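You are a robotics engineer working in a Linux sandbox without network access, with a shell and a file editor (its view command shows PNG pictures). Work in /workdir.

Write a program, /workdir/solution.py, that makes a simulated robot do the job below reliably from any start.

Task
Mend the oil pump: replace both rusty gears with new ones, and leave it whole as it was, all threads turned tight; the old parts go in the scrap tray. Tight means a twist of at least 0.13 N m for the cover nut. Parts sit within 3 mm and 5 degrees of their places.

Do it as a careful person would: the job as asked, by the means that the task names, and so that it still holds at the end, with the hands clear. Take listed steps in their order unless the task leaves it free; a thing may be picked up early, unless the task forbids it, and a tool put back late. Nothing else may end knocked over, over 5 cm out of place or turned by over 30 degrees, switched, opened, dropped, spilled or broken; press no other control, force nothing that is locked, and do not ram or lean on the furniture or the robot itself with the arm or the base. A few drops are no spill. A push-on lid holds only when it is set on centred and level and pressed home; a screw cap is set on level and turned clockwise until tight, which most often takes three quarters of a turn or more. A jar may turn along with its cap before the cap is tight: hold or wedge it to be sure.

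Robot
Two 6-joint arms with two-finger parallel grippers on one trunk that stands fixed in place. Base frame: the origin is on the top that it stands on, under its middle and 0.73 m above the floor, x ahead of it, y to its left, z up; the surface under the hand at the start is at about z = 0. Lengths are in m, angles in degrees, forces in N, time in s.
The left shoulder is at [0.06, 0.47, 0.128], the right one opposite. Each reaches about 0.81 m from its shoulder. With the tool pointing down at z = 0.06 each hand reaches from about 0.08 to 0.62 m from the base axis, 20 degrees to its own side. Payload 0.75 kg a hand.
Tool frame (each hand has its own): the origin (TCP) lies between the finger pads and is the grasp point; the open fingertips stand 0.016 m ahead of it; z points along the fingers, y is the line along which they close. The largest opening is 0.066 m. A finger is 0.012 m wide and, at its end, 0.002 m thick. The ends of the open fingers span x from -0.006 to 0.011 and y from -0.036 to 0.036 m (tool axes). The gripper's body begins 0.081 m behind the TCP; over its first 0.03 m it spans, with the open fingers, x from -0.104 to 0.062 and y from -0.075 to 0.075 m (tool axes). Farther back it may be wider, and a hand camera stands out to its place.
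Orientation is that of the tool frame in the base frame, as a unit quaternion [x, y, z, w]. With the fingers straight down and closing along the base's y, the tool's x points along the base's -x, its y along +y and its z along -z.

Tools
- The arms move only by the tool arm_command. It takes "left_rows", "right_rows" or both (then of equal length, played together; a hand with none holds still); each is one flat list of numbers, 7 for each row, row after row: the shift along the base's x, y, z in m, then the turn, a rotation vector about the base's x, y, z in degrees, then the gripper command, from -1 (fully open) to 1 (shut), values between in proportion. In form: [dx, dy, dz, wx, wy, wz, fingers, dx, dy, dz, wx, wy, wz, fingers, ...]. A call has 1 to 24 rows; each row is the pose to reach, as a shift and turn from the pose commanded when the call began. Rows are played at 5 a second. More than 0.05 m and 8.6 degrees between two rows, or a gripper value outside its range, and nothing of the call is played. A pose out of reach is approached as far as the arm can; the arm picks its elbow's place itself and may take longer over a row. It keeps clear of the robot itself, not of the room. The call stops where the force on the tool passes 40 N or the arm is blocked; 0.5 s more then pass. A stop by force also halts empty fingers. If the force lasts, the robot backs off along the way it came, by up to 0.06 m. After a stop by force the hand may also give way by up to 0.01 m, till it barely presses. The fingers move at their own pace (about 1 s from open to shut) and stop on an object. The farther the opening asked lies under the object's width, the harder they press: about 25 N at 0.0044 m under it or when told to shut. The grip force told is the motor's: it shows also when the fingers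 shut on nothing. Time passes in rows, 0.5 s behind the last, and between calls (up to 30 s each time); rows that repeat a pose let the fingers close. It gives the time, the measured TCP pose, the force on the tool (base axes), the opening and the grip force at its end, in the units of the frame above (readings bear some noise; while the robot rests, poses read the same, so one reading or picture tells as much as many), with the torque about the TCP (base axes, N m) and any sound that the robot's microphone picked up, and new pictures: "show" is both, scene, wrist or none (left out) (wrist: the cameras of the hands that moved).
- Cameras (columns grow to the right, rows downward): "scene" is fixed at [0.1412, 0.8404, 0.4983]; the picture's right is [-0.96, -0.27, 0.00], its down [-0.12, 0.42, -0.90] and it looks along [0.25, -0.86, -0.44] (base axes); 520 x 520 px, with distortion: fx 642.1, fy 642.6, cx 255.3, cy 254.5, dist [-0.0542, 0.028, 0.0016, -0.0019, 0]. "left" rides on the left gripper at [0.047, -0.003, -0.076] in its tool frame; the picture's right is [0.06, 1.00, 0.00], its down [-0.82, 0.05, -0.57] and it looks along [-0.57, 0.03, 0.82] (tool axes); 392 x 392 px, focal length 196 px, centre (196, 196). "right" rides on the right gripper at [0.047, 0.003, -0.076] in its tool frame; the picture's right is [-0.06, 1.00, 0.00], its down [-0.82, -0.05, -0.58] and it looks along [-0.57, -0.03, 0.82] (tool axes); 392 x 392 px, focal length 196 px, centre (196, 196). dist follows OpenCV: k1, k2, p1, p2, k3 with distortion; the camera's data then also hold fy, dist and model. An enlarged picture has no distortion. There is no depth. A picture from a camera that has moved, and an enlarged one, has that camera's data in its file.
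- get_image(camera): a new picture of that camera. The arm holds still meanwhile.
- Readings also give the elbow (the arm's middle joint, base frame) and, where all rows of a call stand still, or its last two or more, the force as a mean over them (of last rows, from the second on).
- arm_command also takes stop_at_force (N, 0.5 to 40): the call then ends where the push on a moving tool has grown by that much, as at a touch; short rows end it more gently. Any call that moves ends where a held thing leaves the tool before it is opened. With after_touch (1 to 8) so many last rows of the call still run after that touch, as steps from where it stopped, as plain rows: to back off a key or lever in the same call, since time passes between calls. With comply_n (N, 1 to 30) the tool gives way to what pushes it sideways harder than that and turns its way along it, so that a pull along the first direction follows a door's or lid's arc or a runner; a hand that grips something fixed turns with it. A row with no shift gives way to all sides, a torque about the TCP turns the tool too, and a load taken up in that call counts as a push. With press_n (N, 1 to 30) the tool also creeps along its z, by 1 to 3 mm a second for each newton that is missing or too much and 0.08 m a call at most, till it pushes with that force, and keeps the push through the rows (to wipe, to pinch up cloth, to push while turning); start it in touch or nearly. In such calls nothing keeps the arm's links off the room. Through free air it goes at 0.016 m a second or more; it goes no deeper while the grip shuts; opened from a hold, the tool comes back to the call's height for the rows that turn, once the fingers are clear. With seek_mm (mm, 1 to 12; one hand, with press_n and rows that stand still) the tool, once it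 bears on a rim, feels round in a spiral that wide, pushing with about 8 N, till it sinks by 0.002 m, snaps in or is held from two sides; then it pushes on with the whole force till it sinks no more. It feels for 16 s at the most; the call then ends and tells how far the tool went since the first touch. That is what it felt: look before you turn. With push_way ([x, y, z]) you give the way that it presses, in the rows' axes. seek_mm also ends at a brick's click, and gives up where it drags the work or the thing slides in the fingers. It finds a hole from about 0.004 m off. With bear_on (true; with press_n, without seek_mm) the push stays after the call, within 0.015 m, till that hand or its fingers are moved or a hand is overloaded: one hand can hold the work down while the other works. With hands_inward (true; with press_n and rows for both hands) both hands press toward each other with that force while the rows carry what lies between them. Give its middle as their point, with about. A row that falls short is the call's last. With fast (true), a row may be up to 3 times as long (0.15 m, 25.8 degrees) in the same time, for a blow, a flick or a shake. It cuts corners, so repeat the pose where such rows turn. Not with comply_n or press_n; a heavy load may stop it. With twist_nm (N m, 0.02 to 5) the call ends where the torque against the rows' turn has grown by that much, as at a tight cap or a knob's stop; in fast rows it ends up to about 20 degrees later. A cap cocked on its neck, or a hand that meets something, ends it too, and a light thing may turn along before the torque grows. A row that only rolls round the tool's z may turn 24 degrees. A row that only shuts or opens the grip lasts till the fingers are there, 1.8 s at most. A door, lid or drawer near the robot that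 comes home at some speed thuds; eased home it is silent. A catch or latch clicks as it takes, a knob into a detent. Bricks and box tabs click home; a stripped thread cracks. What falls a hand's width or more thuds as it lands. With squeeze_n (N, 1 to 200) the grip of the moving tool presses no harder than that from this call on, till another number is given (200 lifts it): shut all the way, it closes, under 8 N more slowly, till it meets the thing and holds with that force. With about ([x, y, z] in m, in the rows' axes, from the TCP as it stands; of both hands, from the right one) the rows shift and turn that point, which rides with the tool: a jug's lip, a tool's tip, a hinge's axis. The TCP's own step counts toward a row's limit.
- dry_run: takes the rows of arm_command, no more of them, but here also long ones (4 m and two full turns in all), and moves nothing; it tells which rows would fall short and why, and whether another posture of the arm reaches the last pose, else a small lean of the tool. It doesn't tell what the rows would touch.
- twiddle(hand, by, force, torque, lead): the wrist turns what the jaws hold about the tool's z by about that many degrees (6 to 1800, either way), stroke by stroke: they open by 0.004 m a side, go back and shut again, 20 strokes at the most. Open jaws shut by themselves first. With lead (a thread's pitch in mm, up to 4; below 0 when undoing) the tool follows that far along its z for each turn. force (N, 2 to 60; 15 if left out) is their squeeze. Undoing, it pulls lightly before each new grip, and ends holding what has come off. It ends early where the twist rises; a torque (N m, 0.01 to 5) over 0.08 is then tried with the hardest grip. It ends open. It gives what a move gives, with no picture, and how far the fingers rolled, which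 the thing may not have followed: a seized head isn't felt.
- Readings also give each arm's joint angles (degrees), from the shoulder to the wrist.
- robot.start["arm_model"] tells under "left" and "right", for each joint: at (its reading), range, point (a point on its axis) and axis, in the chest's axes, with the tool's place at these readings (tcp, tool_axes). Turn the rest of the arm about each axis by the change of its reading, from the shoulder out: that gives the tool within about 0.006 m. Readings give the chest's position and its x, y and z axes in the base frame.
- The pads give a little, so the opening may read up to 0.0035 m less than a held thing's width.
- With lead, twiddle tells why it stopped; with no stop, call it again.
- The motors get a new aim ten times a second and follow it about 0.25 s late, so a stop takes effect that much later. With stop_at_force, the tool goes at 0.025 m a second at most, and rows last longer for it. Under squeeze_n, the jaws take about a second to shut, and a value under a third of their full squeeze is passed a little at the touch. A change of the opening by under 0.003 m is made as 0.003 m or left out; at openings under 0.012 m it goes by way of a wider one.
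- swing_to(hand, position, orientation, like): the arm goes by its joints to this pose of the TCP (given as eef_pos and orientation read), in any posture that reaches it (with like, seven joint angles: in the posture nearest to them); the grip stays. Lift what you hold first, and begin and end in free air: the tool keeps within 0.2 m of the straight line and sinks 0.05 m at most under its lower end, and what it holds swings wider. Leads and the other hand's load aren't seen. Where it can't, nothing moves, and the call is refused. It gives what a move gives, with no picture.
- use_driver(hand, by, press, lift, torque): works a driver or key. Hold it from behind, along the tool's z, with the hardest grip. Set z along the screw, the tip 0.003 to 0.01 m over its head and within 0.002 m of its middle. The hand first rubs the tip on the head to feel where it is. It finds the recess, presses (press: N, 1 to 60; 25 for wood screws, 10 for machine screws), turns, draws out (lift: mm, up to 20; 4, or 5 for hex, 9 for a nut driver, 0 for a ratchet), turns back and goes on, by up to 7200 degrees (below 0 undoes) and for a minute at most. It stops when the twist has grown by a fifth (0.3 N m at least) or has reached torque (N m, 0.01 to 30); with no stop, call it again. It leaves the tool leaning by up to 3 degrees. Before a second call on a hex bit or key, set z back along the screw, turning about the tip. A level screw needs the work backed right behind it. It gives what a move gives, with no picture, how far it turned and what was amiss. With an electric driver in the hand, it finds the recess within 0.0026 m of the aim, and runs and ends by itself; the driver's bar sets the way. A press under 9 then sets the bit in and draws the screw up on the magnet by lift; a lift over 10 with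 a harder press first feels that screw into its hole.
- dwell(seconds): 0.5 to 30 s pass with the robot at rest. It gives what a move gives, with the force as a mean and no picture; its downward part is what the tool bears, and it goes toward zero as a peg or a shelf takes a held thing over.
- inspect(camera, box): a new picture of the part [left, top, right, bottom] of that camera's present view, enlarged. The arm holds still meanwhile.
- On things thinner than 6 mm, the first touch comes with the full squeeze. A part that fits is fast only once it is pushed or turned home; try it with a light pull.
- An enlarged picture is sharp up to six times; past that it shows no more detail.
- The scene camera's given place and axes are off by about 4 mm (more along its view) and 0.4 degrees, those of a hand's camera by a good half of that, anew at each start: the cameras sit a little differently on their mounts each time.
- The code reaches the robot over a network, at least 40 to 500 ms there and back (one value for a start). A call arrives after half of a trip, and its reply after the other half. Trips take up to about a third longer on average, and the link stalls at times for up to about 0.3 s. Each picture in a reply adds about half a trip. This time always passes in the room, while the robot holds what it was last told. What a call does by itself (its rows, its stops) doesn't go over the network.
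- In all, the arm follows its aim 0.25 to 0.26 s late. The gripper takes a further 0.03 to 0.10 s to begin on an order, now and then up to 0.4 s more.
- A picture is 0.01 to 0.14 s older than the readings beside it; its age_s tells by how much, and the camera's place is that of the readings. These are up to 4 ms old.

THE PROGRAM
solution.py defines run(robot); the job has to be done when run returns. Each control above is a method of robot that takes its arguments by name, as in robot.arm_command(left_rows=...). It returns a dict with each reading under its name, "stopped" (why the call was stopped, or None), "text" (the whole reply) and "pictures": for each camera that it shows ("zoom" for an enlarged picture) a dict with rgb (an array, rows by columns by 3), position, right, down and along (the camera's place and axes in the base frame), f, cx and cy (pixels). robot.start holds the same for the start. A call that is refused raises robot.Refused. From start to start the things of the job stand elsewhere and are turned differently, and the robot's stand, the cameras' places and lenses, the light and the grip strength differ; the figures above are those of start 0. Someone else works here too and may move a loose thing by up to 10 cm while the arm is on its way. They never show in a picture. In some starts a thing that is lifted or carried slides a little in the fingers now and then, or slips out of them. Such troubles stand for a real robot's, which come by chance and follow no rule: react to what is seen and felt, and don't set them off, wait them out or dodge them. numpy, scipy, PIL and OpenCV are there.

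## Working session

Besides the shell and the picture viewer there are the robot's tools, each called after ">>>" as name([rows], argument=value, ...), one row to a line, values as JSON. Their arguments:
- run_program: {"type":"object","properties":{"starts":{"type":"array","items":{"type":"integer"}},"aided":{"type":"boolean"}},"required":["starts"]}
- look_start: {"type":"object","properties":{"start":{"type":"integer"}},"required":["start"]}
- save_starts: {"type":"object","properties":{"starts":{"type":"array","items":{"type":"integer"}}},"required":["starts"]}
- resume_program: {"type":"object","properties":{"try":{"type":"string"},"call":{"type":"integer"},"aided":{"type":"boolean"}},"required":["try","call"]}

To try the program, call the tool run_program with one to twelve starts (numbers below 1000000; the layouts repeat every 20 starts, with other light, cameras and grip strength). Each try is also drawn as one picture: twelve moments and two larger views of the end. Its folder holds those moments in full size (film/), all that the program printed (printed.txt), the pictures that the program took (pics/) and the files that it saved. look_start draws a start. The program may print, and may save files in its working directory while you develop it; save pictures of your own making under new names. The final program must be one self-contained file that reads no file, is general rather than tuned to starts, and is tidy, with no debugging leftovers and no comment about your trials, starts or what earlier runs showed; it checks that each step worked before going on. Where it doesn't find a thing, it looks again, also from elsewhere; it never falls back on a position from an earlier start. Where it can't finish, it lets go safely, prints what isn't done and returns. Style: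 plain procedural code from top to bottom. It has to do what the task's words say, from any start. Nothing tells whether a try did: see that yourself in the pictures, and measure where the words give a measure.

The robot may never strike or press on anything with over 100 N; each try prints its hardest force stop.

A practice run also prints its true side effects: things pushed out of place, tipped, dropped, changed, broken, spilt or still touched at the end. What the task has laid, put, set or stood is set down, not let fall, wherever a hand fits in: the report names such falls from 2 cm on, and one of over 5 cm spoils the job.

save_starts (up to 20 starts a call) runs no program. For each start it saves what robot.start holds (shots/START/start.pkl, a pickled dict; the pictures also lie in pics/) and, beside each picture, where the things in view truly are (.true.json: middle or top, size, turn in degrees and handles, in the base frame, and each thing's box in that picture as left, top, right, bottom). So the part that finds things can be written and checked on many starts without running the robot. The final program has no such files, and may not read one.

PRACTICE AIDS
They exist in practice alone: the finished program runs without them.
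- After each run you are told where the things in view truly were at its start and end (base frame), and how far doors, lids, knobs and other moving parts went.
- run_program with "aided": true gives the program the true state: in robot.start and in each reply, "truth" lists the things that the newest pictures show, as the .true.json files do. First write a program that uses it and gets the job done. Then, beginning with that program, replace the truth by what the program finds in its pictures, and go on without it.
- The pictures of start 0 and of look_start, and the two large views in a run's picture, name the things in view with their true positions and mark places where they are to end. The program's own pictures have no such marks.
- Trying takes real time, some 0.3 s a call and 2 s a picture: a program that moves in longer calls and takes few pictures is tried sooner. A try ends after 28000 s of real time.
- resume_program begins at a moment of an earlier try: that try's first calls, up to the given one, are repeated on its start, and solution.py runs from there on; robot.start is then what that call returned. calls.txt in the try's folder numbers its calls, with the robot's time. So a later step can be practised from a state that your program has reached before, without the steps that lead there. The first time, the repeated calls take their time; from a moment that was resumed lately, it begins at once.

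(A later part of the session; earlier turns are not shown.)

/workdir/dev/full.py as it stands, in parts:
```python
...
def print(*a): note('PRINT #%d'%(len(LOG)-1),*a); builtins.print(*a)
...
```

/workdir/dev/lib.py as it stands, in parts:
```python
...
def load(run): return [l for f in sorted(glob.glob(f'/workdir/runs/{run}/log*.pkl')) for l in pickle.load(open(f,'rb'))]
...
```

```bash
cd /workdir && ls runs/021_start131 runs/021_start131/film && ls runs/021_start131/pics | wc -l && head -c 1500 runs/021_start131/calls.txt && python3 - <<'P'
import cv2,glob,numpy as np
fs=sorted(glob.glob('runs/021_start131/film/*.png'))+sorted(glob.glob('runs/021_start131/film/*.jpg'))
ims=[cv2.imread(f) for f in fs]
print([(f[-20:],i.shape) for f,i in zip(fs,ims)])
c=[i[int(i.shape[0]*.5):,:] for i in ims[:12]]
c=[cv2.resize(x,(520,260)) for x in c]
cv2.imwrite('tmp/a.png',np.vstack([np.hstack(c[k:k+3]) for k in range(0,12,3)]))
P
```

```text
runs/021_start131:
calls.txt
film
film.png
pics
printed.txt
solution.py

runs/021_start131/film:
00_0s.png
01_49s.png
02_74s.png
03_113s.png
04_142s.png
05_203s.png
06_257s.png
07_358s.png
08_447s.png
09_618s.png
10_726s.png
11_832s.png
234
1 3.8 s arm_command
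2 8.8 s arm_command
3 9.3 s inspect
4 13.2 s arm_command
5 13.8 s inspect
6 16.6 s arm_command
7 17.2 s inspect
8 17.9 s inspect
9 19.8 s inspect
10 23.5 s arm_command
11 24.0 s inspect
12 24.8 s inspect
13 27.1 s inspect
14 31.6 s arm_command
15 32.1 s inspect
16 32.8 s inspect
17 35.2 s inspect
18 39.6 s arm_command
19 40.1 s inspect
20 41.0 s inspect
21 43.4 s inspect
22 49.2 s arm_command
23 54.3 s arm_command
24 54.9 s inspect
25 59.2 s arm_command
26 59.7 s inspect
27 62.5 s inspect
28 64.5 s inspect
29 68.4 s arm_command
30 68.9 s inspect
31 71.5 s inspect
32 73.7 s inspect
33 77.9 s arm_command
34 78.4 s inspect
35 81.0 s inspect
36 83.2 s inspect
37 87.6 s arm_command
38 88.1 s inspect
39 91.0 s inspect
40 93.3 s inspect
41 100.2 s arm_command
42 100.7 s inspect
43 101.5 s inspect
44 103.8 s arm_command
45 104.3 s inspect
46 106.3 s arm_command
47 107.9 s arm_command
48 110.0 s arm_command
49 112.7 s arm_command
50 116.7 s arm_command
51 117.2 s inspect
52 119.3 s arm_command
53 121.2 s arm_command
54 122.8 s arm_command
55 124.5 s arm_command
56 126.0 s arm_command
57 127.8 s arm_command
58 129.5 s arm_command
59 133.9 s arm_command
60 137.8 s arm_command
61 138.3 s inspect
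62 140.2 s arm_command
63 141.9 s arm_command
64 143.4 s arm_command
65 145.1 s arm_command
66 147.0 s arm_command
67 148.7 s arm_command
68 150.3 s arm_command
69 154.5 s arm_command
70 158.4 s arm_command
71 159.0 s inspect
72 160.9 s arm_command
73 162.5 s arm_command
74 16[('rt131/film/00_0s.png', (400, 640, 3)), ('t131/film/01_49s.png', (400, 640, 3)), ('t131/film/02_74s.png', (400, 640, 3)), ('131/film/03_113s.png', (400, 640, 3)), ('131/film/04_142s.png', (400, 640, 3)), ('131/film/05_203s.png', (400, 640, 3)), ('131/film/06_257s.png', (400, 640, 3)), ('131/film/07_358s.png', (400, 640, 3)), ('131/film/08_447s.png', (400, 640, 3)), ('131/film/09_618s.png', (400, 640, 3)), ('131/film/10_726s.png', (400, 640, 3)), ('131/film/11_832s.png', (400, 640, 3))]
```

View /workdir/tmp/a.png

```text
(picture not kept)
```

```bash
cd /workdir && ls src && sed -n 420,760p solution.py
```

```text
10_base.py
20_shapes.py
30_models.py
40_fit.py
50_arm.py
60_look.py
70_plan.py
80_work.py
    pad=(0.0027, 0, 0.0125), opening=OPEN, width=0.0539, play=0.0024, sag=0.005)
TRAY = SimpleNamespace(
    name="scrap tray", edges=tray_edges, solids=TRAY_SOLIDS, height=TRAY_HEIGHT,
    corners=rims((TRAY_RIM, 0), (TRAY_RIM, TRAY_HEIGHT)), period=180, falls=[],
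    yaw_step=6, step=0.004, blur=1.5, seen_from=0.24, sure=0.45)
NUT.holds = {**holds_at(NUT.pad, 0.008, range(30, 360, 60), 0),
             **holds_at(NUT.pad, 0.0065, range(30, 360, 60), 20, -20, 34, -34),
             **holds_at(NUT.pad, 0.004, range(0, 360, 60), 70, -70, 88, -88),
             **holds_at(NUT.pad, 0.002, range(30, 360, 60), 147, -147)}
GEAR.holds = holds_at(GEAR.pad, 0.0468, range(0, 360, 18), 0, 15, -15, 30, -25, 45, -45, 55, -50)
COVER.holds = holds_at(COVER.pad, 0.007, (0, 180), 0, 15, -15)


# ---------------------------------------------------------------- fitting models to pictures

def view_of(picture):
    image = cv2.GaussianBlur(picture["rgb"].astype(np.float32), (0, 0), 0.6)
    return SimpleNamespace(
        image=image, clear=np.pad(np.ones((len(image) - 4,) * 2, np.uint8), 2), tensors={},
        told=from_axes(picture["position"], [picture["right"], picture["down"], picture["along"]]),
        focal=float(picture["f"]), centre=np.float32([picture["cx"], picture["cy"]]) - 0.5)


def project(view, points):
    return points[..., :2] / np.maximum(points[..., 2:], 1e-3) * view.focal + view.centre


def sample(image, pixels):
    pixels = pixels.astype(np.float32)
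    return cv2.remap(image, pixels[..., 0], pixels[..., 1], cv2.INTER_LINEAR,
                     borderMode=cv2.BORDER_REPLICATE)


def in_picture(view, pixels):
    return ((pixels > 2) & (pixels < len(view.image) - 3)).all(-1)


def blueness(image):
    return (image[..., 2] - image[..., 0]) / (image[..., 2] + image[..., 0] + 20)


def edge_pixels(view, edges, pose):
    """Pixels and unit normals of edge samples; pose is that of their frame in the camera's."""
    points = apply(pose, edges[:, :3])
    pixels = project(view, points)
    along = project(view, points + 1e-4 * edges[:, 3:6] @ pose[:3, :3].T) - pixels
    along /= norm(along, axis=1)[:, None] + 1e-12
    return pixels, np.c_[along[:, 1], -along[:, 0]]


def edges_nearby(view, edges, pose, span):
    """For each sample its normal, and the place and weight of picture edges along it."""
    pixels, normals = edge_pixels(view, edges, pose)
    steps = np.arange(-span - 1, span + 1.01, 0.5)
    grid = pixels[:, None] + steps[None, :, None] * normals[:, None]
    sideways = (normals[:, ::-1] * [-1, 1])[:, None]
    profile = sum(sample(view.image, grid + k * sideways) for k in (-1.5, -0.5, 0.5, 1.5)) / 4
    change = profile[:, 2:] - profile[:, :-2]
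    light = change.mean(2)
    colour = norm(change - light[..., None], axis=2)
    plain = np.hypot(light, 1.5 * colour) / (profile[:, 1:-1].mean(2) + 25)
    blue = blueness(profile)
    strength = np.where(edges[:, 6:] == BLUE, 2 * np.abs(blue[:, 2:] - blue[:, :-2]), plain)
    before, here, after = strength[:, :-2], strength[:, 1:-1], strength[:, 2:]
    peaks = np.where((here > before) & (here >= after) & (here > 0.02), here, 0)
    places = steps[2:-2] + 0.25 * (before - after) / np.minimum(before - 2 * here + after, -1e-9)
    best = np.argsort(-peaks, axis=1)[:, :5]
    places = np.take_along_axis(np.where(peaks > 0, places, 0), best, 1)
    peaks = np.take_along_axis(peaks, best, 1)
    weights = peaks ** 2 / (peaks ** 2 + 0.06 ** 2) * np.sqrt(peaks / (peaks[:, :1] + 1e-9))
    return normals, (normals * pixels).sum(1)[:, None] + places, weights


def visible(view, model, pose, solids):
    """The model's edge samples that the picture can show; solids are in the camera's frame."""
    edges = model(inv(pose)[:3, 3])
    points = apply(pose, edges[:, :3])
    shown = in_picture(view, project(view, points)) & (points[:, 2] > 0.02)
    return edges[shown & ~hidden(points, np.zeros(3), solids)]


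def agreement(view, edges, pose):
    """By how much the picture has more edges on the samples than just beside them, from 0 to 1."""
    normals, places, weights = edges_nearby(view, edges, pose, 6)
    misses = places - (normals * project(view, apply(pose, edges[:, :3]))).sum(1)[:, None]
    totals = [(weights * np.exp(-0.5 * (misses - aside) ** 2)).sum(1) for aside in (0, 2.6, -2.6)]
    on, *beside = [(total / (total + 0.15)).mean() for total in totals]
    return (on - np.mean(beside)) / (1 - np.mean(beside))


def fit_model(view, model, expected, doubt, solids=(), start=None, widths=(3, 2, 1.4, 1, 0.7)):
    """Pose of a model in the camera's frame, from its edges and an expected pose.

    Gives the pose, its covariance about the model's own axes and how well the picture agrees.
    """
    pose = expected if start is None else start
    trust = inv(doubt)
    for width in widths:
        edges = visible(view, model, pose, solids)
        if len(edges) < 35:
            return expected, doubt, 0.0
        normals, places, weights = edges_nearby(view, edges, pose, int(3 * width + 1))
        for _ in range(3):
            points = apply(pose, edges[:, :3])
            misses = places - (normals * project(view, points)).sum(1)[:, None]
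            votes = weights * np.exp(-0.5 * (misses / width) ** 2)
            total = votes.sum(1)
            miss = (votes * misses).sum(1) / (total + 1e-12)
            found = total / (total + 0.15)
            slope = np.c_[normals, -(normals * points[:, :2]).sum(1) / points[:, 2]]
            slope = slope * view.focal / points[:, 2:] @ pose[:3, :3]
            slope = np.c_[slope, np.cross(edges[:, :3], slope) * RAD]
            weighted = slope.T * found / max(1.0, 0.5 * width ** 2)
            covariance = inv(weighted @ slope + trust)
            step = covariance @ (weighted @ miss - trust @ twist_of(inv(expected) @ pose))
            pose = pose @ frame(step[:3], step[3:])
    return pose, covariance, agreement(view, edges, pose)


def edge_tensor(view, blur):
    """Squared gradients (xx, xy, yy) of light and colour, fit for scoring edge directions."""
    if blur not in view.tensors:
        image = np.log(cv2.GaussianBlur(view.image, (0, 0), blur) + 25)
        light = image.mean(2, keepdims=True)
        image = np.dstack([light, 1.5 * (image - light)])
        dx, dy = (cv2.Sobel(image, cv2.CV_32F, *order) * blur / 8 for order in ((1, 0), (0, 1)))
        tensor = np.dstack([(dx * dx).sum(2), (dx * dy).sum(2), (dy * dy).sum(2)])
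        tensor /= tensor[..., :1] + tensor[..., 2:] + 0.025 ** 2
        view.tensors[blur] = tensor * view.clear[..., None]
    return view.tensors[blur]


def best_match(view, model, poses, shifts, solids=(), blur=1.3, most=150):
    """The pose, among poses each moved by shifts (camera axes), that lies best on the edges."""
    tensor = edge_tensor(view, blur)
    best, best_score = poses[0], 0.0
    for pose in poses:
        edges = model(inv(pose)[:3, 3])
        edges = edges[~hidden(apply(pose, edges[:, :3]), np.zeros(3), solids)]
        if len(edges) < 12:
            continue
        edges = edges[np.linspace(0, len(edges) - 1, min(most, len(edges))).astype(int)]
        x, y = edge_pixels(view, edges, pose)[1].T
        across = np.c_[x * x - y * y, 4 * x * y, y * y - x * x].astype(np.float32)
        points = apply(pose, edges[:, :3]).astype(np.float32)[None] + shifts.astype(np.float32)[:, None]
        scores = sample(tensor, project(view, points)).reshape(len(shifts), -1) @ across.ravel() / len(edges)
        if scores.max() > best_score:
            best, best_score = nudged(pose, shifts[scores.argmax()]), scores.max()
    return best, best_score


def lattice(spans, step):
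    """Points of a grid about the origin that reaches spans along x, y and z."""
    axes = [np.arange(-int(span / step + 1e-6), int(span / step + 1e-6) + 1) * step for span in spans]
    return np.stack(np.meshgrid(*axes), -1).reshape(-1, 3)


# ---------------------------------------------------------------- the arms
# What an arm believes is a vector of errors: its base (6), its joints' zeros (6), the
# bending of its shoulder (1), and what is left over at the place where it now is (6).

SHOULDER = np.eye(6)[1]
STRIDE = 0.005
LEFT_OVER = spread(0.001, 0.2)
FIRST_DOUBT = np.diag(np.r_[0.012, 0.012, 0.003, 0.5, 0.5, 3.0,
                            1.0, 1.0, 1.5, 2.5, 2.5, 2.5, 1.0, np.sqrt(np.diag(LEFT_OVER))] ** 2)


def make_arm(robot, name):
    model = robot.start["arm_model"][name]
    chest = np.array(robot.start["chest position"])
    axes = np.array(model["axis"])[TURNING_JOINTS]
    arm = SimpleNamespace(
        robot=robot, name=name, base=np.eye(4),
        zero=np.array(model["at"])[TURNING_JOINTS], limits=np.array(model["range"])[TURNING_JOINTS],
        pivots=np.array(model["point"])[TURNING_JOINTS] + chest,
        axes=axes / norm(axes, axis=1)[:, None],
        home=from_axes(model["tcp"] + chest, model["tool_axes"]),
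        errors=np.zeros(19), doubt=FIRST_DOUBT.copy(), droop=np.zeros(6),
        width=robot.start[name + "_grip_width"], grip=-1.0, load=None, hold=None)
    arm.joints = arm.zero.copy()
    arm.told_mount = inv(arm.home) @ view_of(robot.start["pictures"][name]).told
    arm.mount = arm.told_mount
    arm.command = aim(arm, arm.joints)
    return arm


def chain(arm, joints):
    """Tool pose, and a point and the direction of each joint's axis, in the base frame."""
    pose, pivots, axes = np.eye(4), [], []
    for pivot, axis, angle in zip(arm.pivots, arm.axes, joints - arm.zero):
        pivots.append(pose[:3, :3] @ pivot + pose[:3, 3])
        axes.append(pose[:3, :3] @ axis)
        link = frame(turn=axis * angle)
        link[:3, 3] = pivot - link[:3, :3] @ pivot
        pose = pose @ link
    return pose @ arm.home, np.array(pivots), np.array(axes)


def joints_at(arm, goal, guess):
    """Joint angles near guess that give a pose in the base frame, or None."""
    joints = np.array(guess, float)
    for _ in range(25):
        pose, pivots, axes = chain(arm, joints)
        slopes = np.vstack([np.cross(axes, pose[:3, 3] - pivots).T * RAD, axes.T])
        step = np.linalg.lstsq(slopes, gap(goal, pose), rcond=1e-8)[0]
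        joints += step * min(1, 25 / (np.abs(step).max() + 1e-12))
        if np.abs(step).max() < 0.01:
            return joints
    return None


def overhang(arm, joints):
    """How far elbow and wrist stand out from the shoulder, as weighed by gravity."""
    pivots = chain(arm, joints)[1]
    out = np.cross(pivots[2:5] - pivots[1], (0, 0, -1)) @ chain(arm, joints)[2][1]
    return 0.3 * out[0] + out[2]


def bent(arm, joints):
    """What the links' angles differ from the motors' angles by."""
    return arm.errors[6:12] + SHOULDER * (2 + arm.errors[12]) * (overhang(arm, joints) - 0.45)


def footing(arm):
    return frame(arm.errors[:3], arm.errors[3:6]) @ arm.base


def tool_pose(arm, joints=None):
    """Where the tool truly is, in the pump's frame."""
    joints = arm.joints if joints is None else joints
    pose = footing(arm) @ chain(arm, joints + bent(arm, joints))[0]
    return nudged(pose, arm.errors[13:16], arm.errors[16:])


def readings_for(arm, goal, guess=None):
    """The joint readings at which the tool truly has a pose, or None."""
    goal = inv(footing(arm)) @ nudged(goal, -arm.errors[13:16], -arm.errors[16:])
    if guess is None:
        out = goal[:2, 3] - arm.pivots[0, :2]
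        bearing = np.arctan2(out[1], out[0]) / RAD
        heading = np.arctan2(goal[1, 1], goal[0, 1]) / RAD - 90
        way = arm.axes[0, 2]
        guess = [way * bearing, 10, 90, 0, 80, way * wrapped(bearing - heading)]
    links = joints_at(arm, goal, guess)
    return None if links is None else links - bent(arm, links)


def reach(arm, goal, guess=None):
    joints = readings_for(arm, goal, guess)
    if joints is None:
        raise Stuck(f"the {arm.name} arm cannot reach a place where it is needed")
    return joints


def take_reading(arm, pose, guess):
    """Follow the arm to a pose that its motors tell, forgetting what held only at the old place."""
    joints = joints_at(arm, pose, guess)
    joints = np.array(guess) if joints is None else joints
    change = gap(pose, chain(arm, arm.joints)[0])
    keep = np.exp(-norm(change[:3]) / 0.15 - norm(change[3:]) / 200)
    arm.errors[13:] *= keep
    arm.doubt[13:] *= keep
    arm.doubt[:, 13:] *= keep
    arm.doubt[13:, 13:] += LEFT_OVER * (1 - keep ** 2 + 0.02)
    arm.joints = joints


def act(arm, control, **arguments):
    """Call a control of the robot and take in the arm's readings."""
    reply = getattr(arm.robot, control)(**arguments)
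    pose = frame(reply[arm.name + "_eef_pos"])
    pose[:3, :3] = Rotation.from_quat(reply[arm.name + "_orientation"]).as_matrix()
    take_reading(arm, pose, np.array(reply[arm.name + "_joint angles"])[TURNING_JOINTS])
    arm.width = reply[arm.name + "_grip_width"]
    return reply


def error_slopes(arm):
    """How the hand moves, as a twist about the pump's origin, with each of the arm's errors."""
    _, pivots, axes = chain(arm, arm.joints + bent(arm, arm.joints))
    pivots, axes = apply(footing(arm), pivots), axes @ footing(arm)[:3, :3].T
    by_joint = np.vstack([np.cross(pivots, axes).T * RAD, axes.T])
    by_place = np.eye(6)
    by_place[:3, 3:] = np.cross(tool_pose(arm)[:3, 3], np.eye(3)).T * RAD
    return np.c_[np.eye(6), by_joint, by_joint[:, 1] * (overhang(arm, arm.joints) - 0.45), by_place]


def aim(arm, joints, way=0):
    """The command that holds the joints against gravity, and against friction if they go that way."""
    sag = np.array([0, -2.5 * overhang(arm, joints), -0.35, 0, 0, 0]) + arm.droop
    return raised(chain(arm, joints + sag + way * FRICTION)[0], arm.load.kind.sag if arm.load else 0)


def play(arm, poses, **options):
    """Send commanded poses (base frame) as rows and keep track of the last one."""
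    for first in range(0, len(poses), 24):
        part = poses[first:first + 24]
        rows = [float(v) for pose in part for v in (*gap(pose, arm.command), arm.grip)]
        reply = act(arm, "arm_command", **{arm.name + "_rows": rows}, **options)
        if reply["stopped"] or "out of reach" in reply["text"]:
            arm.command = chain(arm, arm.joints)[0]
            break
        arm.command = part[-1]
    if arm.load:
        arm.load.pose = tool_pose(arm) @ arm.hold
        if reply["stopped"]:
            act(arm, "dwell", seconds=1.0)
        if arm.width < arm.load.kind.width - 0.004:
            raise Lost(f"the {arm.load.kind.name} slipped out of the fingers")
    return reply


def follow(arm, path, least=1.0, **options):
    """Lead the joints along a path and let them rest; learn from those that went at least so far."""
    anchor, way, travel, poses = arm.joints.copy(), np.zeros(6), np.zeros(6), []
    for joints in path:
        step = np.where(np.abs(joints - anchor) > 0.04, joints - anchor, 0)
        travel = np.where(step * way < 0, 0, travel) + np.abs(step)
        way = np.where(step == 0, way, np.sign(step))
        anchor += step
        poses.append(aim(arm, joints, way))
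    reply = play(arm, poses + [poses[-1], aim(arm, path[-1])], **options)
    if not reply["stopped"]:
        arm.droop += 0.3 * np.clip(path[-1] - arm.joints, -0.8, 0.8) * (travel > least)
    return reply


def straight_path(arm, here, goal, speed):
    """Joint readings that take the tool along a straight line, starting and ending gently."""
    start, end = reach(arm, here), reach(arm, goal)
    turn = max(norm(gap(goal, here)[3:]), abs(end[5] - start[5] - end[0] + start[0]))
    count = int(np.ceil(max(norm(goal[:3, 3] - here[:3, 3]) / (0.2 * speed), turn / 6.5) * 1.2)) + 1
    pace = np.minimum(np.minimum(np.arange(count) + 1, count - np.arange(count) - 0.5), 2.5)
    path = []
    for share in np.cumsum(pace) / pace.sum():
        between = start + share * (end - start)
        pose = tool_pose(arm, between)
        pose[:3, 3] = here[:3, 3] + share * (goal[:3, 3] - here[:3, 3])
        joints = readings_for(arm, pose, between)
        path.append(between if joints is None else joints)
```

```bash
cd /workdir && sed -n 760,1050p solution.py
```

```text
        path.append(between if joints is None else joints)
    return path


def move(arm, goal, speed=0.15, **options):
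    return follow(arm, straight_path(arm, tool_pose(arm), goal, speed), **options)


def settle(arm, goal, spot, within, height):
    """Bring a spot of the tool to where goal has it, by the joints that move most finely."""
    def miss_of(goal, pose):
        return np.r_[apply(goal, spot) - apply(pose, spot), gap(goal, pose)[3:]]

    for _ in range(8):
        here = tool_pose(arm)
        miss = miss_of(goal, here)
        if norm(miss[:2]) > 0.003 or abs(miss[2]) > 0.005 or norm(miss[3:5]) > 1.5:
            move(arm, goal, speed=0.05, least=0.2)
            continue
        wrong = np.array([norm(miss[:2]) > within] * 2 + [abs(miss[2]) > height, abs(miss[5]) > 1])
        if not wrong.any():
            return True
        wrong[:2] = True
        outward = 4 if abs(wrapped(arm.joints[3], 180)) < 45 else 2
        joints, axes = np.array([0, outward, 1, 5])[wrong], np.array([0, 1, 2, 5])[wrong]
        slopes = np.array([miss_of(tool_pose(arm, arm.joints + 0.1 * np.eye(6)[joint]), here)[axes] * 10
                           for joint in joints]).T
        target = arm.joints.copy()
        target[joints] += np.clip(np.linalg.solve(slopes, miss[axes]), -1.5, 1.5)
        follow(arm, [target], least=0.04)
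    return False


def lower(arm, goal, push=0.011):
    """Go down to goal, or till the hand lags by push; gives how far above goal it comes to rest.

    Wherever it may meet something the shoulder moves alone, so that the fingers do not swing aside.
    """
    def above(joints):
        return tool_pose(arm, joints)[2, 3] - goal[2, 3]

    height = wanted = before = above(arm.joints)
    softness = min(1, (height - above(arm.joints + SHOULDER)) / (0.5 * RAD))
    stride, push = STRIDE * softness, push * softness ** 1.5
    while height > -0.006 and height - wanted < (push if height > 0.0015 else 0.003 * softness):
        wanted, joints = min(wanted, height) - stride, arm.joints
        if before - height > 0.7 * stride and height > stride:
            joints = reach(arm, raised(tool_pose(arm), -stride), joints)
        dip = (above(joints) - wanted) / (above(joints) - above(joints + SHOULDER))
        follow(arm, [joints + dip * SHOULDER], least=np.inf)
        before, height = height, above(arm.joints)
    return height


def wiggle(arm):
    """Stir the hand a little, to free a part that is caught in its guides."""
    stirred = [nudged(arm.command, (*shift, 0), (0, 0, 2 * (-1) ** k)) for k, shift in enumerate(ngon(0, 0, 0.0015, 6))]
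    play(arm, [*np.repeat(stirred, 2, axis=0), arm.command])


def open_to(arm, width):
    """Ask for an opening; the next rows carry it out."""
    arm.grip = float(np.clip(1 - 2 * width / OPEN, -1, 1))


def set_fingers(arm, width, **options):
    open_to(arm, width)
    return play(arm, [arm.command], **options)


def rest(arm):
    """Stop pressing on whatever the hand touches."""
    return play(arm, [aim(arm, arm.joints)])


def wrist(arm):
    """How far the hand is rolled clockwise, as seen from above, from the middle of its range."""
    return arm.joints[5] * arm.axes[0, 2]


def roll(arm, start, angle, step=23.0, rise=0.0, **options):
    """Set the fingers at a commanded pose, then turn about their axis, anticlockwise as seen from above."""
    count = max(1, int(np.ceil(abs(angle) / step)))
    poses = [start @ frame(turn=(0, 0, -angle * k / count)) for k in range(count + 1)]
    return play(arm, poses + [raised(poses[-1], rise)] * bool(rise), **options)


# ---------------------------------------------------------------- looking

WHOLE, UPPER_LEFT, UPPER_RIGHT = (0, 0, 392, 392), (0, 0, 220, 220), (172, 0, 392, 220)
AHEAD = (48, 0, 344, 296)
STANDING = spread([0.02, 0.02, 0.0005], [0.2, 0.2, 30])
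LOOSE = spread([0.02, 0.02, 0.008], [4, 4, 30])
ON_STUD = spread([0.0005, 0.0005, 0.002], [0.5, 0.5, 30])
CELL = 0.004
CELLS = lattice([0.6, 0.6, 0], CELL).reshape(301, 301, 3)


def look(arm, box=AHEAD):
    """An enlarged picture of the hand camera, with the camera's believed pose."""
    view = view_of(arm.robot.inspect(camera=arm.name, box=[int(v) for v in box])["pictures"]["zoom"])
    take_reading(arm, view.told @ inv(arm.told_mount), arm.joints)
    view.pose = tool_pose(arm) @ arm.mount
    view.fingers = placed(finger_solids(arm.width), inv(arm.mount))
    for side in (1, -1):
        corners = apply(inv(arm.mount), (FINGER_CORNERS + [0, arm.width / 2, 0]) * [1, side, 1])
        cv2.fillConvexPoly(view.clear, cv2.convexHull(project(view, corners).astype(np.int32)), 0)
    return view


def look_at(arm, thing, margin):
    """A picture of a thing and of a margin round it."""
    points = apply(inv(tool_pose(arm) @ arm.mount) @ thing.pose, thing.kind.corners)
    pixels = project(arm.lens, points)
    size = int(np.clip(np.ptp(pixels, axis=0).max() + 2 * margin * arm.lens.focal / points[:, 2].mean(), 80, 392))
    corner = np.clip((pixels.min(0) + pixels.max(0) - size) // 2, 0, 392 - size)
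    return look(arm, (*corner, *(corner + size)))


def calibrate_mount(arm, view):
    """Find how the camera sits on the hand from where it sees the fingers."""
    edges = finger_edges(arm.width)
    expected = inv(arm.told_mount)
    start, _ = best_match(view, lambda eye: edges, [expected], lattice([0.008] * 3, 0.0008))
    pose, _, found = fit_model(view, lambda eye: edges, expected, spread(0.01, 0.02), start=start,
                               widths=(2, 1.4, 1, 0.7))
    if found > 0.55:
        arm.mount = inv(pose)
    return found > 0.55


def sight(arm, view, model, place, doubt, solids, start, widths, sure):
    """Fit a model that should stand at place, give or take doubt, and correct the arm's belief by it.

    Gives where the model stands, or None if the picture does not show it.
    """
    slopes = about(place) @ error_slopes(arm)
    before = slopes @ arm.doubt @ slopes.T + doubt
    seen, after, found = fit_model(view, model, inv(view.pose) @ place, before, solids, start, widths)
    if found < sure:
        return None
    gain = arm.doubt @ slopes.T @ inv(before)
    for _ in range(3):
        miss = twist_of(inv(place) @ tool_pose(arm) @ arm.mount @ seen)
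        arm.errors -= gain @ miss
        place = place @ frame(*(doubt @ inv(before) @ miss).reshape(2, 3))
    arm.doubt -= gain @ (before - after) @ gain.T
    view.pose = tool_pose(arm) @ arm.mount
    return place


def solids_of(shop, but=()):
    return [solid for thing in shop.things if not any(thing is other for other in but)
            for solid in placed(thing.kind.solids, thing.pose)]


def sight_pump(shop, arm, view):
    """Fit the pump in a picture; tells whether it was there."""
    on = norm(shop.cover.pose[:3, 3] - (0, 0, BODY_TOP)) < 0.003
    model = closed_pump_edges if on else open_pump_edges
    expected = inv(view.pose)
    solids = view.fingers + placed(solids_of(shop, [shop.cover] * int(on)), expected)
    slopes = error_slopes(arm)
    start = None
    if np.trace((slopes @ arm.doubt @ slopes.T)[:2, :2]) > 0.003 ** 2:
        poses = [expected @ flat(0, 0, z, yaw) for z in (-0.01, 0, 0.01) for yaw in (-5, -2.5, 0, 2.5, 5)]
        start, _ = best_match(view, model, poses, lattice([0.05, 0.05, 0], 0.0025) @ expected[:3, :3].T, solids, 2.0)
    widths = (4, 3, 2, 1.4, 1, 0.7)
    return sight(arm, view, model, np.eye(4), np.zeros((6, 6)), solids, start, widths, 0.38) is not None


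def recognise(shop, arm, thing, span, doubt=None):
    """Measure a thing that should be within span of its place; tells whether it is."""
    kind, view = thing.kind, look_at(arm, thing, span + 0.004)
    doubt, back = thing.doubt if doubt is None else doubt, inv(view.pose)
    solids = view.fingers + placed(PUMP_SOLIDS + solids_of(shop, [thing]), back)
    steps = min(kind.period / 2, 120 * span / np.abs(kind.corners[:, :2]).max()) // kind.yaw_step
    poses = [back @ raised(thing.pose @ flat(0, 0, 0, yaw), z) for z in (-span / 3, 0, span / 3)
             for yaw in np.arange(-steps, steps + 1) * kind.yaw_step]
    start, _ = best_match(view, kind.edges, poses, lattice([span, span, 0], span / 16) @ back[:3, :3].T, solids, 2.0)
    pose = sight(arm, view, kind.edges, thing.pose, doubt, solids, start, (3, 2, 1.4, 1), kind.sure)
    if pose is not None:
        thing.pose = pose
    return pose is not None


def colours_of(view, thing, points):
    return sample(view.image, project(view, apply(inv(view.pose) @ thing.pose, points))[None])[0]


def looks_rusty(view, gear):
    return np.median(blueness(colours_of(view, gear, circle(0, 0, 0.034, 0.008, 40)[:, :3]))) < -0.14


def brass_share(view, nut):
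    """How much of what should be a nut's flange or flats has the colour of brass."""
    eye = (inv(nut.pose) @ view.pose)[:3, 3]
    skin = circle(0, 0, 0, 0.0088, 24) if eye[2] < -0.5 * norm(eye) else NUT_FLATS[faces(NUT_FLATS, eye)]
    red, green, blue = colours_of(view, nut, skin[:, :3] * (0.8, 0.8, 1)).T if len(skin) else np.zeros(3)
    return np.mean((green > 1.12 * blue) & (red < 1.6 * green))


def warm_parts(view):
    """The view, cut down to what has the colour of brass or rust."""
    warm = cv2.dilate((blueness(view.image) < -0.1).astype(np.uint8), np.ones((11, 11), np.uint8))
    return SimpleNamespace(**{**vars(view), "clear": view.clear * warm, "tensors": {}})


def measure_hold(arm):
    """Find how the load sits in the fingers; it may have slid or swung between them."""
    load, kind = arm.load, arm.load.kind
    view, camera, pad = look_at(arm, load, 0.012), inv(arm.mount), frame(kind.pad)
    fits = [fit_model(view, kind.edges, camera @ arm.hold, spread(0.002, 1.5), view.fingers,
                      widths=(5, 4, 3, 2, 1.4, 1))]
    if fits[0][2] < kind.sure + 0.15:
        shifts = lattice([0.008, 0.001, 0.008], 0.0005) @ arm.mount[:3, :3]
        spins = [flat(0, 0, 0, yaw) for yaw in ((-12, 0, 12) if kind is GEAR else (0,))]
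        swung = [camera @ pad @ frame(turn=(0, tilt, 0)) @ inv(pad) @ arm.hold for tilt in range(-90, 91, 5)]
        matches = [best_match(view, kind.edges, [pose @ spin for spin in spins], shifts, view.fingers, 2.0, 80)
                   for pose in swung]
        fits += [fit_model(view, kind.edges, start, spread(0.002, 4), view.fingers, widths=(3, 2, 1.4, 1))
                 for start, _ in sorted(matches, key=lambda match: -match[1])[:5]]
    pose, _, found = max(fits, key=lambda fit: fit[2])
    if found > kind.sure:
        arm.hold = arm.mount @ pose
        load.pose = tool_pose(arm) @ arm.hold
    return found > kind.sure


def search(view, model, poses, centre, span, step, blur):
    """The best match on each tile of the table around centre, as (score, pose), best first."""
    back, tile = inv(view.pose), 32 * step
    shifts = lattice([tile / 2, tile / 2, 0], step) @ back[:3, :3].T
    hits = []
    for middle in lattice([span + tile / 2, span + tile / 2, 0], tile) + (*centre, 0):
        tried = back @ flat(*middle) @ np.array(poses)
        pixels = project(view, tried[:, None, :3, 3] + shifts[::7])
        shown = (sample(view.clear, pixels) * (tried[:, 2:3, 3] > 0.03)).any(1)
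        if shown.any():
            pose, score = best_match(view, model, tried[shown], shifts, blur=blur, most=100)
            hits.append((score, view.pose @ pose))
    return sorted(hits, key=lambda hit: -hit[0])


def levelled(pose):
    return flat(*pose[:2, 3], 0, yaw_of(pose))


def detect(view, kind, poses, taken, solids=(), centre=None, span=0.3, slack=1):
    """Things of a kind that are near one of the poses, away from the taken places, as (quality, pose)."""
    centre = view.pose[:2, 3] if centre is None else centre
    hits = [(score, pose) for score, pose in search(view, kind.edges, poses, centre, span, kind.step, kind.blur)
            if score > 0.1 and all(apart(pose, other) > 0.015 for other in taken)]
    doubt, solids = slack ** 2 * spread([0.003, 0.003, 0.006], [2, 2, 8]), placed(solids, inv(view.pose))
    results = []
    for score, pose in hits[:4]:
        pose, _, found = fit_model(view, kind.edges, inv(view.pose) @ pose, doubt, view.fingers + solids,
                                   widths=(2,) * (slack - 1) + (1.4, 1, 0.7))
        found *= len(visible(view, kind.edges, pose, view.fingers)) / len(kind.edges(inv(pose)[:3, 3]))
        if found > 0.8 * kind.sure:
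            results.append((found * score, view.pose @ pose))
    return sorted(results, key=lambda result: -result[0])


def bare_table(view):
    """Which cells of the table a picture shows as part of its largest plain patch."""
    tensor = edge_tensor(view, 1.3)
    plain = (tensor[..., 0] + tensor[..., 2] < 0.25) * view.clear
    plain = cv2.morphologyEx(plain, cv2.MORPH_OPEN, np.ones((7, 7), np.uint8))
    _, patches, sizes, _ = cv2.connectedComponentsWithStats(plain, connectivity=4)
    largest = (patches == 1 + sizes[1:, cv2.CC_STAT_AREA].argmax()).astype(np.uint8)
    pixels = project(view, apply(inv(view.pose), CELLS))
    return (sample(largest, pixels) > 0) & in_picture(view, pixels)


def depth_into(cells):
    """For each cell, how far inside the marked cells it lies; below zero, how far outside."""
    inside, outside = (cv2.distanceTransform(mask.astype(np.uint8), cv2.DIST_L2, 5) for mask in (cells, ~cells))
    return (inside - outside) * CELL


def on_map(values, points):
    return sample(values, (points[None, :, :2] - CELLS[0, 0, :2]) / CELL)[0]


# ---------------------------------------------------------------- choosing places and ways

CRUISE = 0.094


def on_pump(pose):
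```

```bash
cd /workdir && awk '$2>355 && $2<460' runs/021_start131/calls.txt | grep inspect; ls runs/021_start131/pics | sed -n 80,130p | tr '\n' ' '; cat runs/021_start131/pics/$(ls runs/021_start131/pics | grep json | head -1) | head -c 700
```

```text
162 362.8 s inspect
168 377.0 s inspect
174 389.1 s inspect
180 407.1 s inspect
188 420.1 s inspect
190 424.4 s inspect
191 425.1 s inspect
193 428.2 s inspect
197 435.9 s inspect
201 445.1 s inspect
208 456.4 s inspect
122_zoom.png 127_zoom.json 127_zoom.png 132_zoom.json 132_zoom.png 141_zoom.json 141_zoom.png 147_zoom.json 147_zoom.png 148_zoom.json 148_zoom.png 150_zoom.json 150_zoom.png 159_zoom.json 159_zoom.png 172_zoom.json 172_zoom.png 178_zoom.json 178_zoom.png 184_zoom.json 184_zoom.png 191_zoom.json 191_zoom.png 198_zoom.json 198_zoom.png 204_zoom.json 204_zoom.png 211_zoom.json 211_zoom.png 218_zoom.json 218_zoom.png 226_zoom.json 226_zoom.png 229_zoom.json 229_zoom.png 230_zoom.json 230_zoom.png 232_zoom.json 232_zoom.png 236_zoom.json 236_zoom.png 240_zoom.json 240_zoom.png 248_zoom.json 248_zoom.png 252_zoom.json 252_zoom.png 254_zoom.json 254_zoom.png 256_zoom.json 256_zoom.png {"position": [0.2976, 0.0769, 0.319], "right": [-0.0541, 0.9984, 0.0157], "down": [0.823, 0.0358, 0.5669], "along": [0.5655, 0.0436, -0.8237], "f": 195.5, "cx": 196.0, "cy": 196.0, "age_s": 0.023}
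```

```bash
cd /workdir && python3 - <<'P'
import cv2,glob,json,numpy as np
d='runs/021_start131'
fs=sorted(glob.glob(d+'/pics/*zoom.png'))
calls=[l.split() for l in open(d+'/calls.txt') if 'inspect' in l]
print(len(fs),len(calls))
ims=[]
for f,c in zip(fs,calls):
    if 355<float(c[1])<460:
        j=json.load(open(f[:-3]+'json')); p=np.array(j['position']); 
        im=cv2.imread(f); n=len(im)
        r=np.array(j['along'])+np.array(j['right'])*(n/2-j['cx'])/j['f']+np.array(j['down'])*(n/2-j['cy'])/j['f']
        print(c[0],c[1],p,'picture centre on table',(p-r*(p[2]-0.006)/r[2]).round(3))
        im=cv2.resize(im,(260,260)); cv2.putText(im,c[0],(4,20),0,.7,(0,255,255),2); ims.append(im)
ims+=[ims[0]*0]*(12-len(ims))
cv2.imwrite('tmp/a.png',np.vstack([np.hstack(ims[k:k+4]) for k in range(0,12,4)]))
P
```

```text
114 114
162 362.8 [ 0.1386 -0.0339  0.1647] picture centre on table [ 0.162 -0.108  0.006]
168 377.0 [ 0.1399 -0.0333  0.1671] picture centre on table [ 0.162 -0.108  0.006]
174 389.1 [ 0.1842 -0.0494  0.1869] picture centre on table [ 0.126 -0.105  0.006]
180 407.1 [ 0.0406 -0.1886  0.1068] picture centre on table [ 0.074 -0.151  0.006]
188 420.1 [ 0.0397 -0.1882  0.1777] picture centre on table [ 0.07  -0.158  0.006]
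190 424.4 [ 0.1541 -0.0714  0.1847] picture centre on table [ 0.167 -0.005  0.006]
191 425.1 [ 0.1541 -0.0714  0.1847] picture centre on table [ 0.168 -0.022  0.006]
193 428.2 [ 0.1535 -0.0724  0.1497] picture centre on table [ 0.168 -0.021  0.006]
197 435.9 [ 0.1529 -0.0727  0.1877] picture centre on table [0.174 0.    0.006]
201 445.1 [ 0.058  -0.2283  0.1127] picture centre on table [ 0.071 -0.184  0.006]
208 456.4 [ 0.0558 -0.2236  0.1729] picture centre on table [ 0.068 -0.195  0.006]
```

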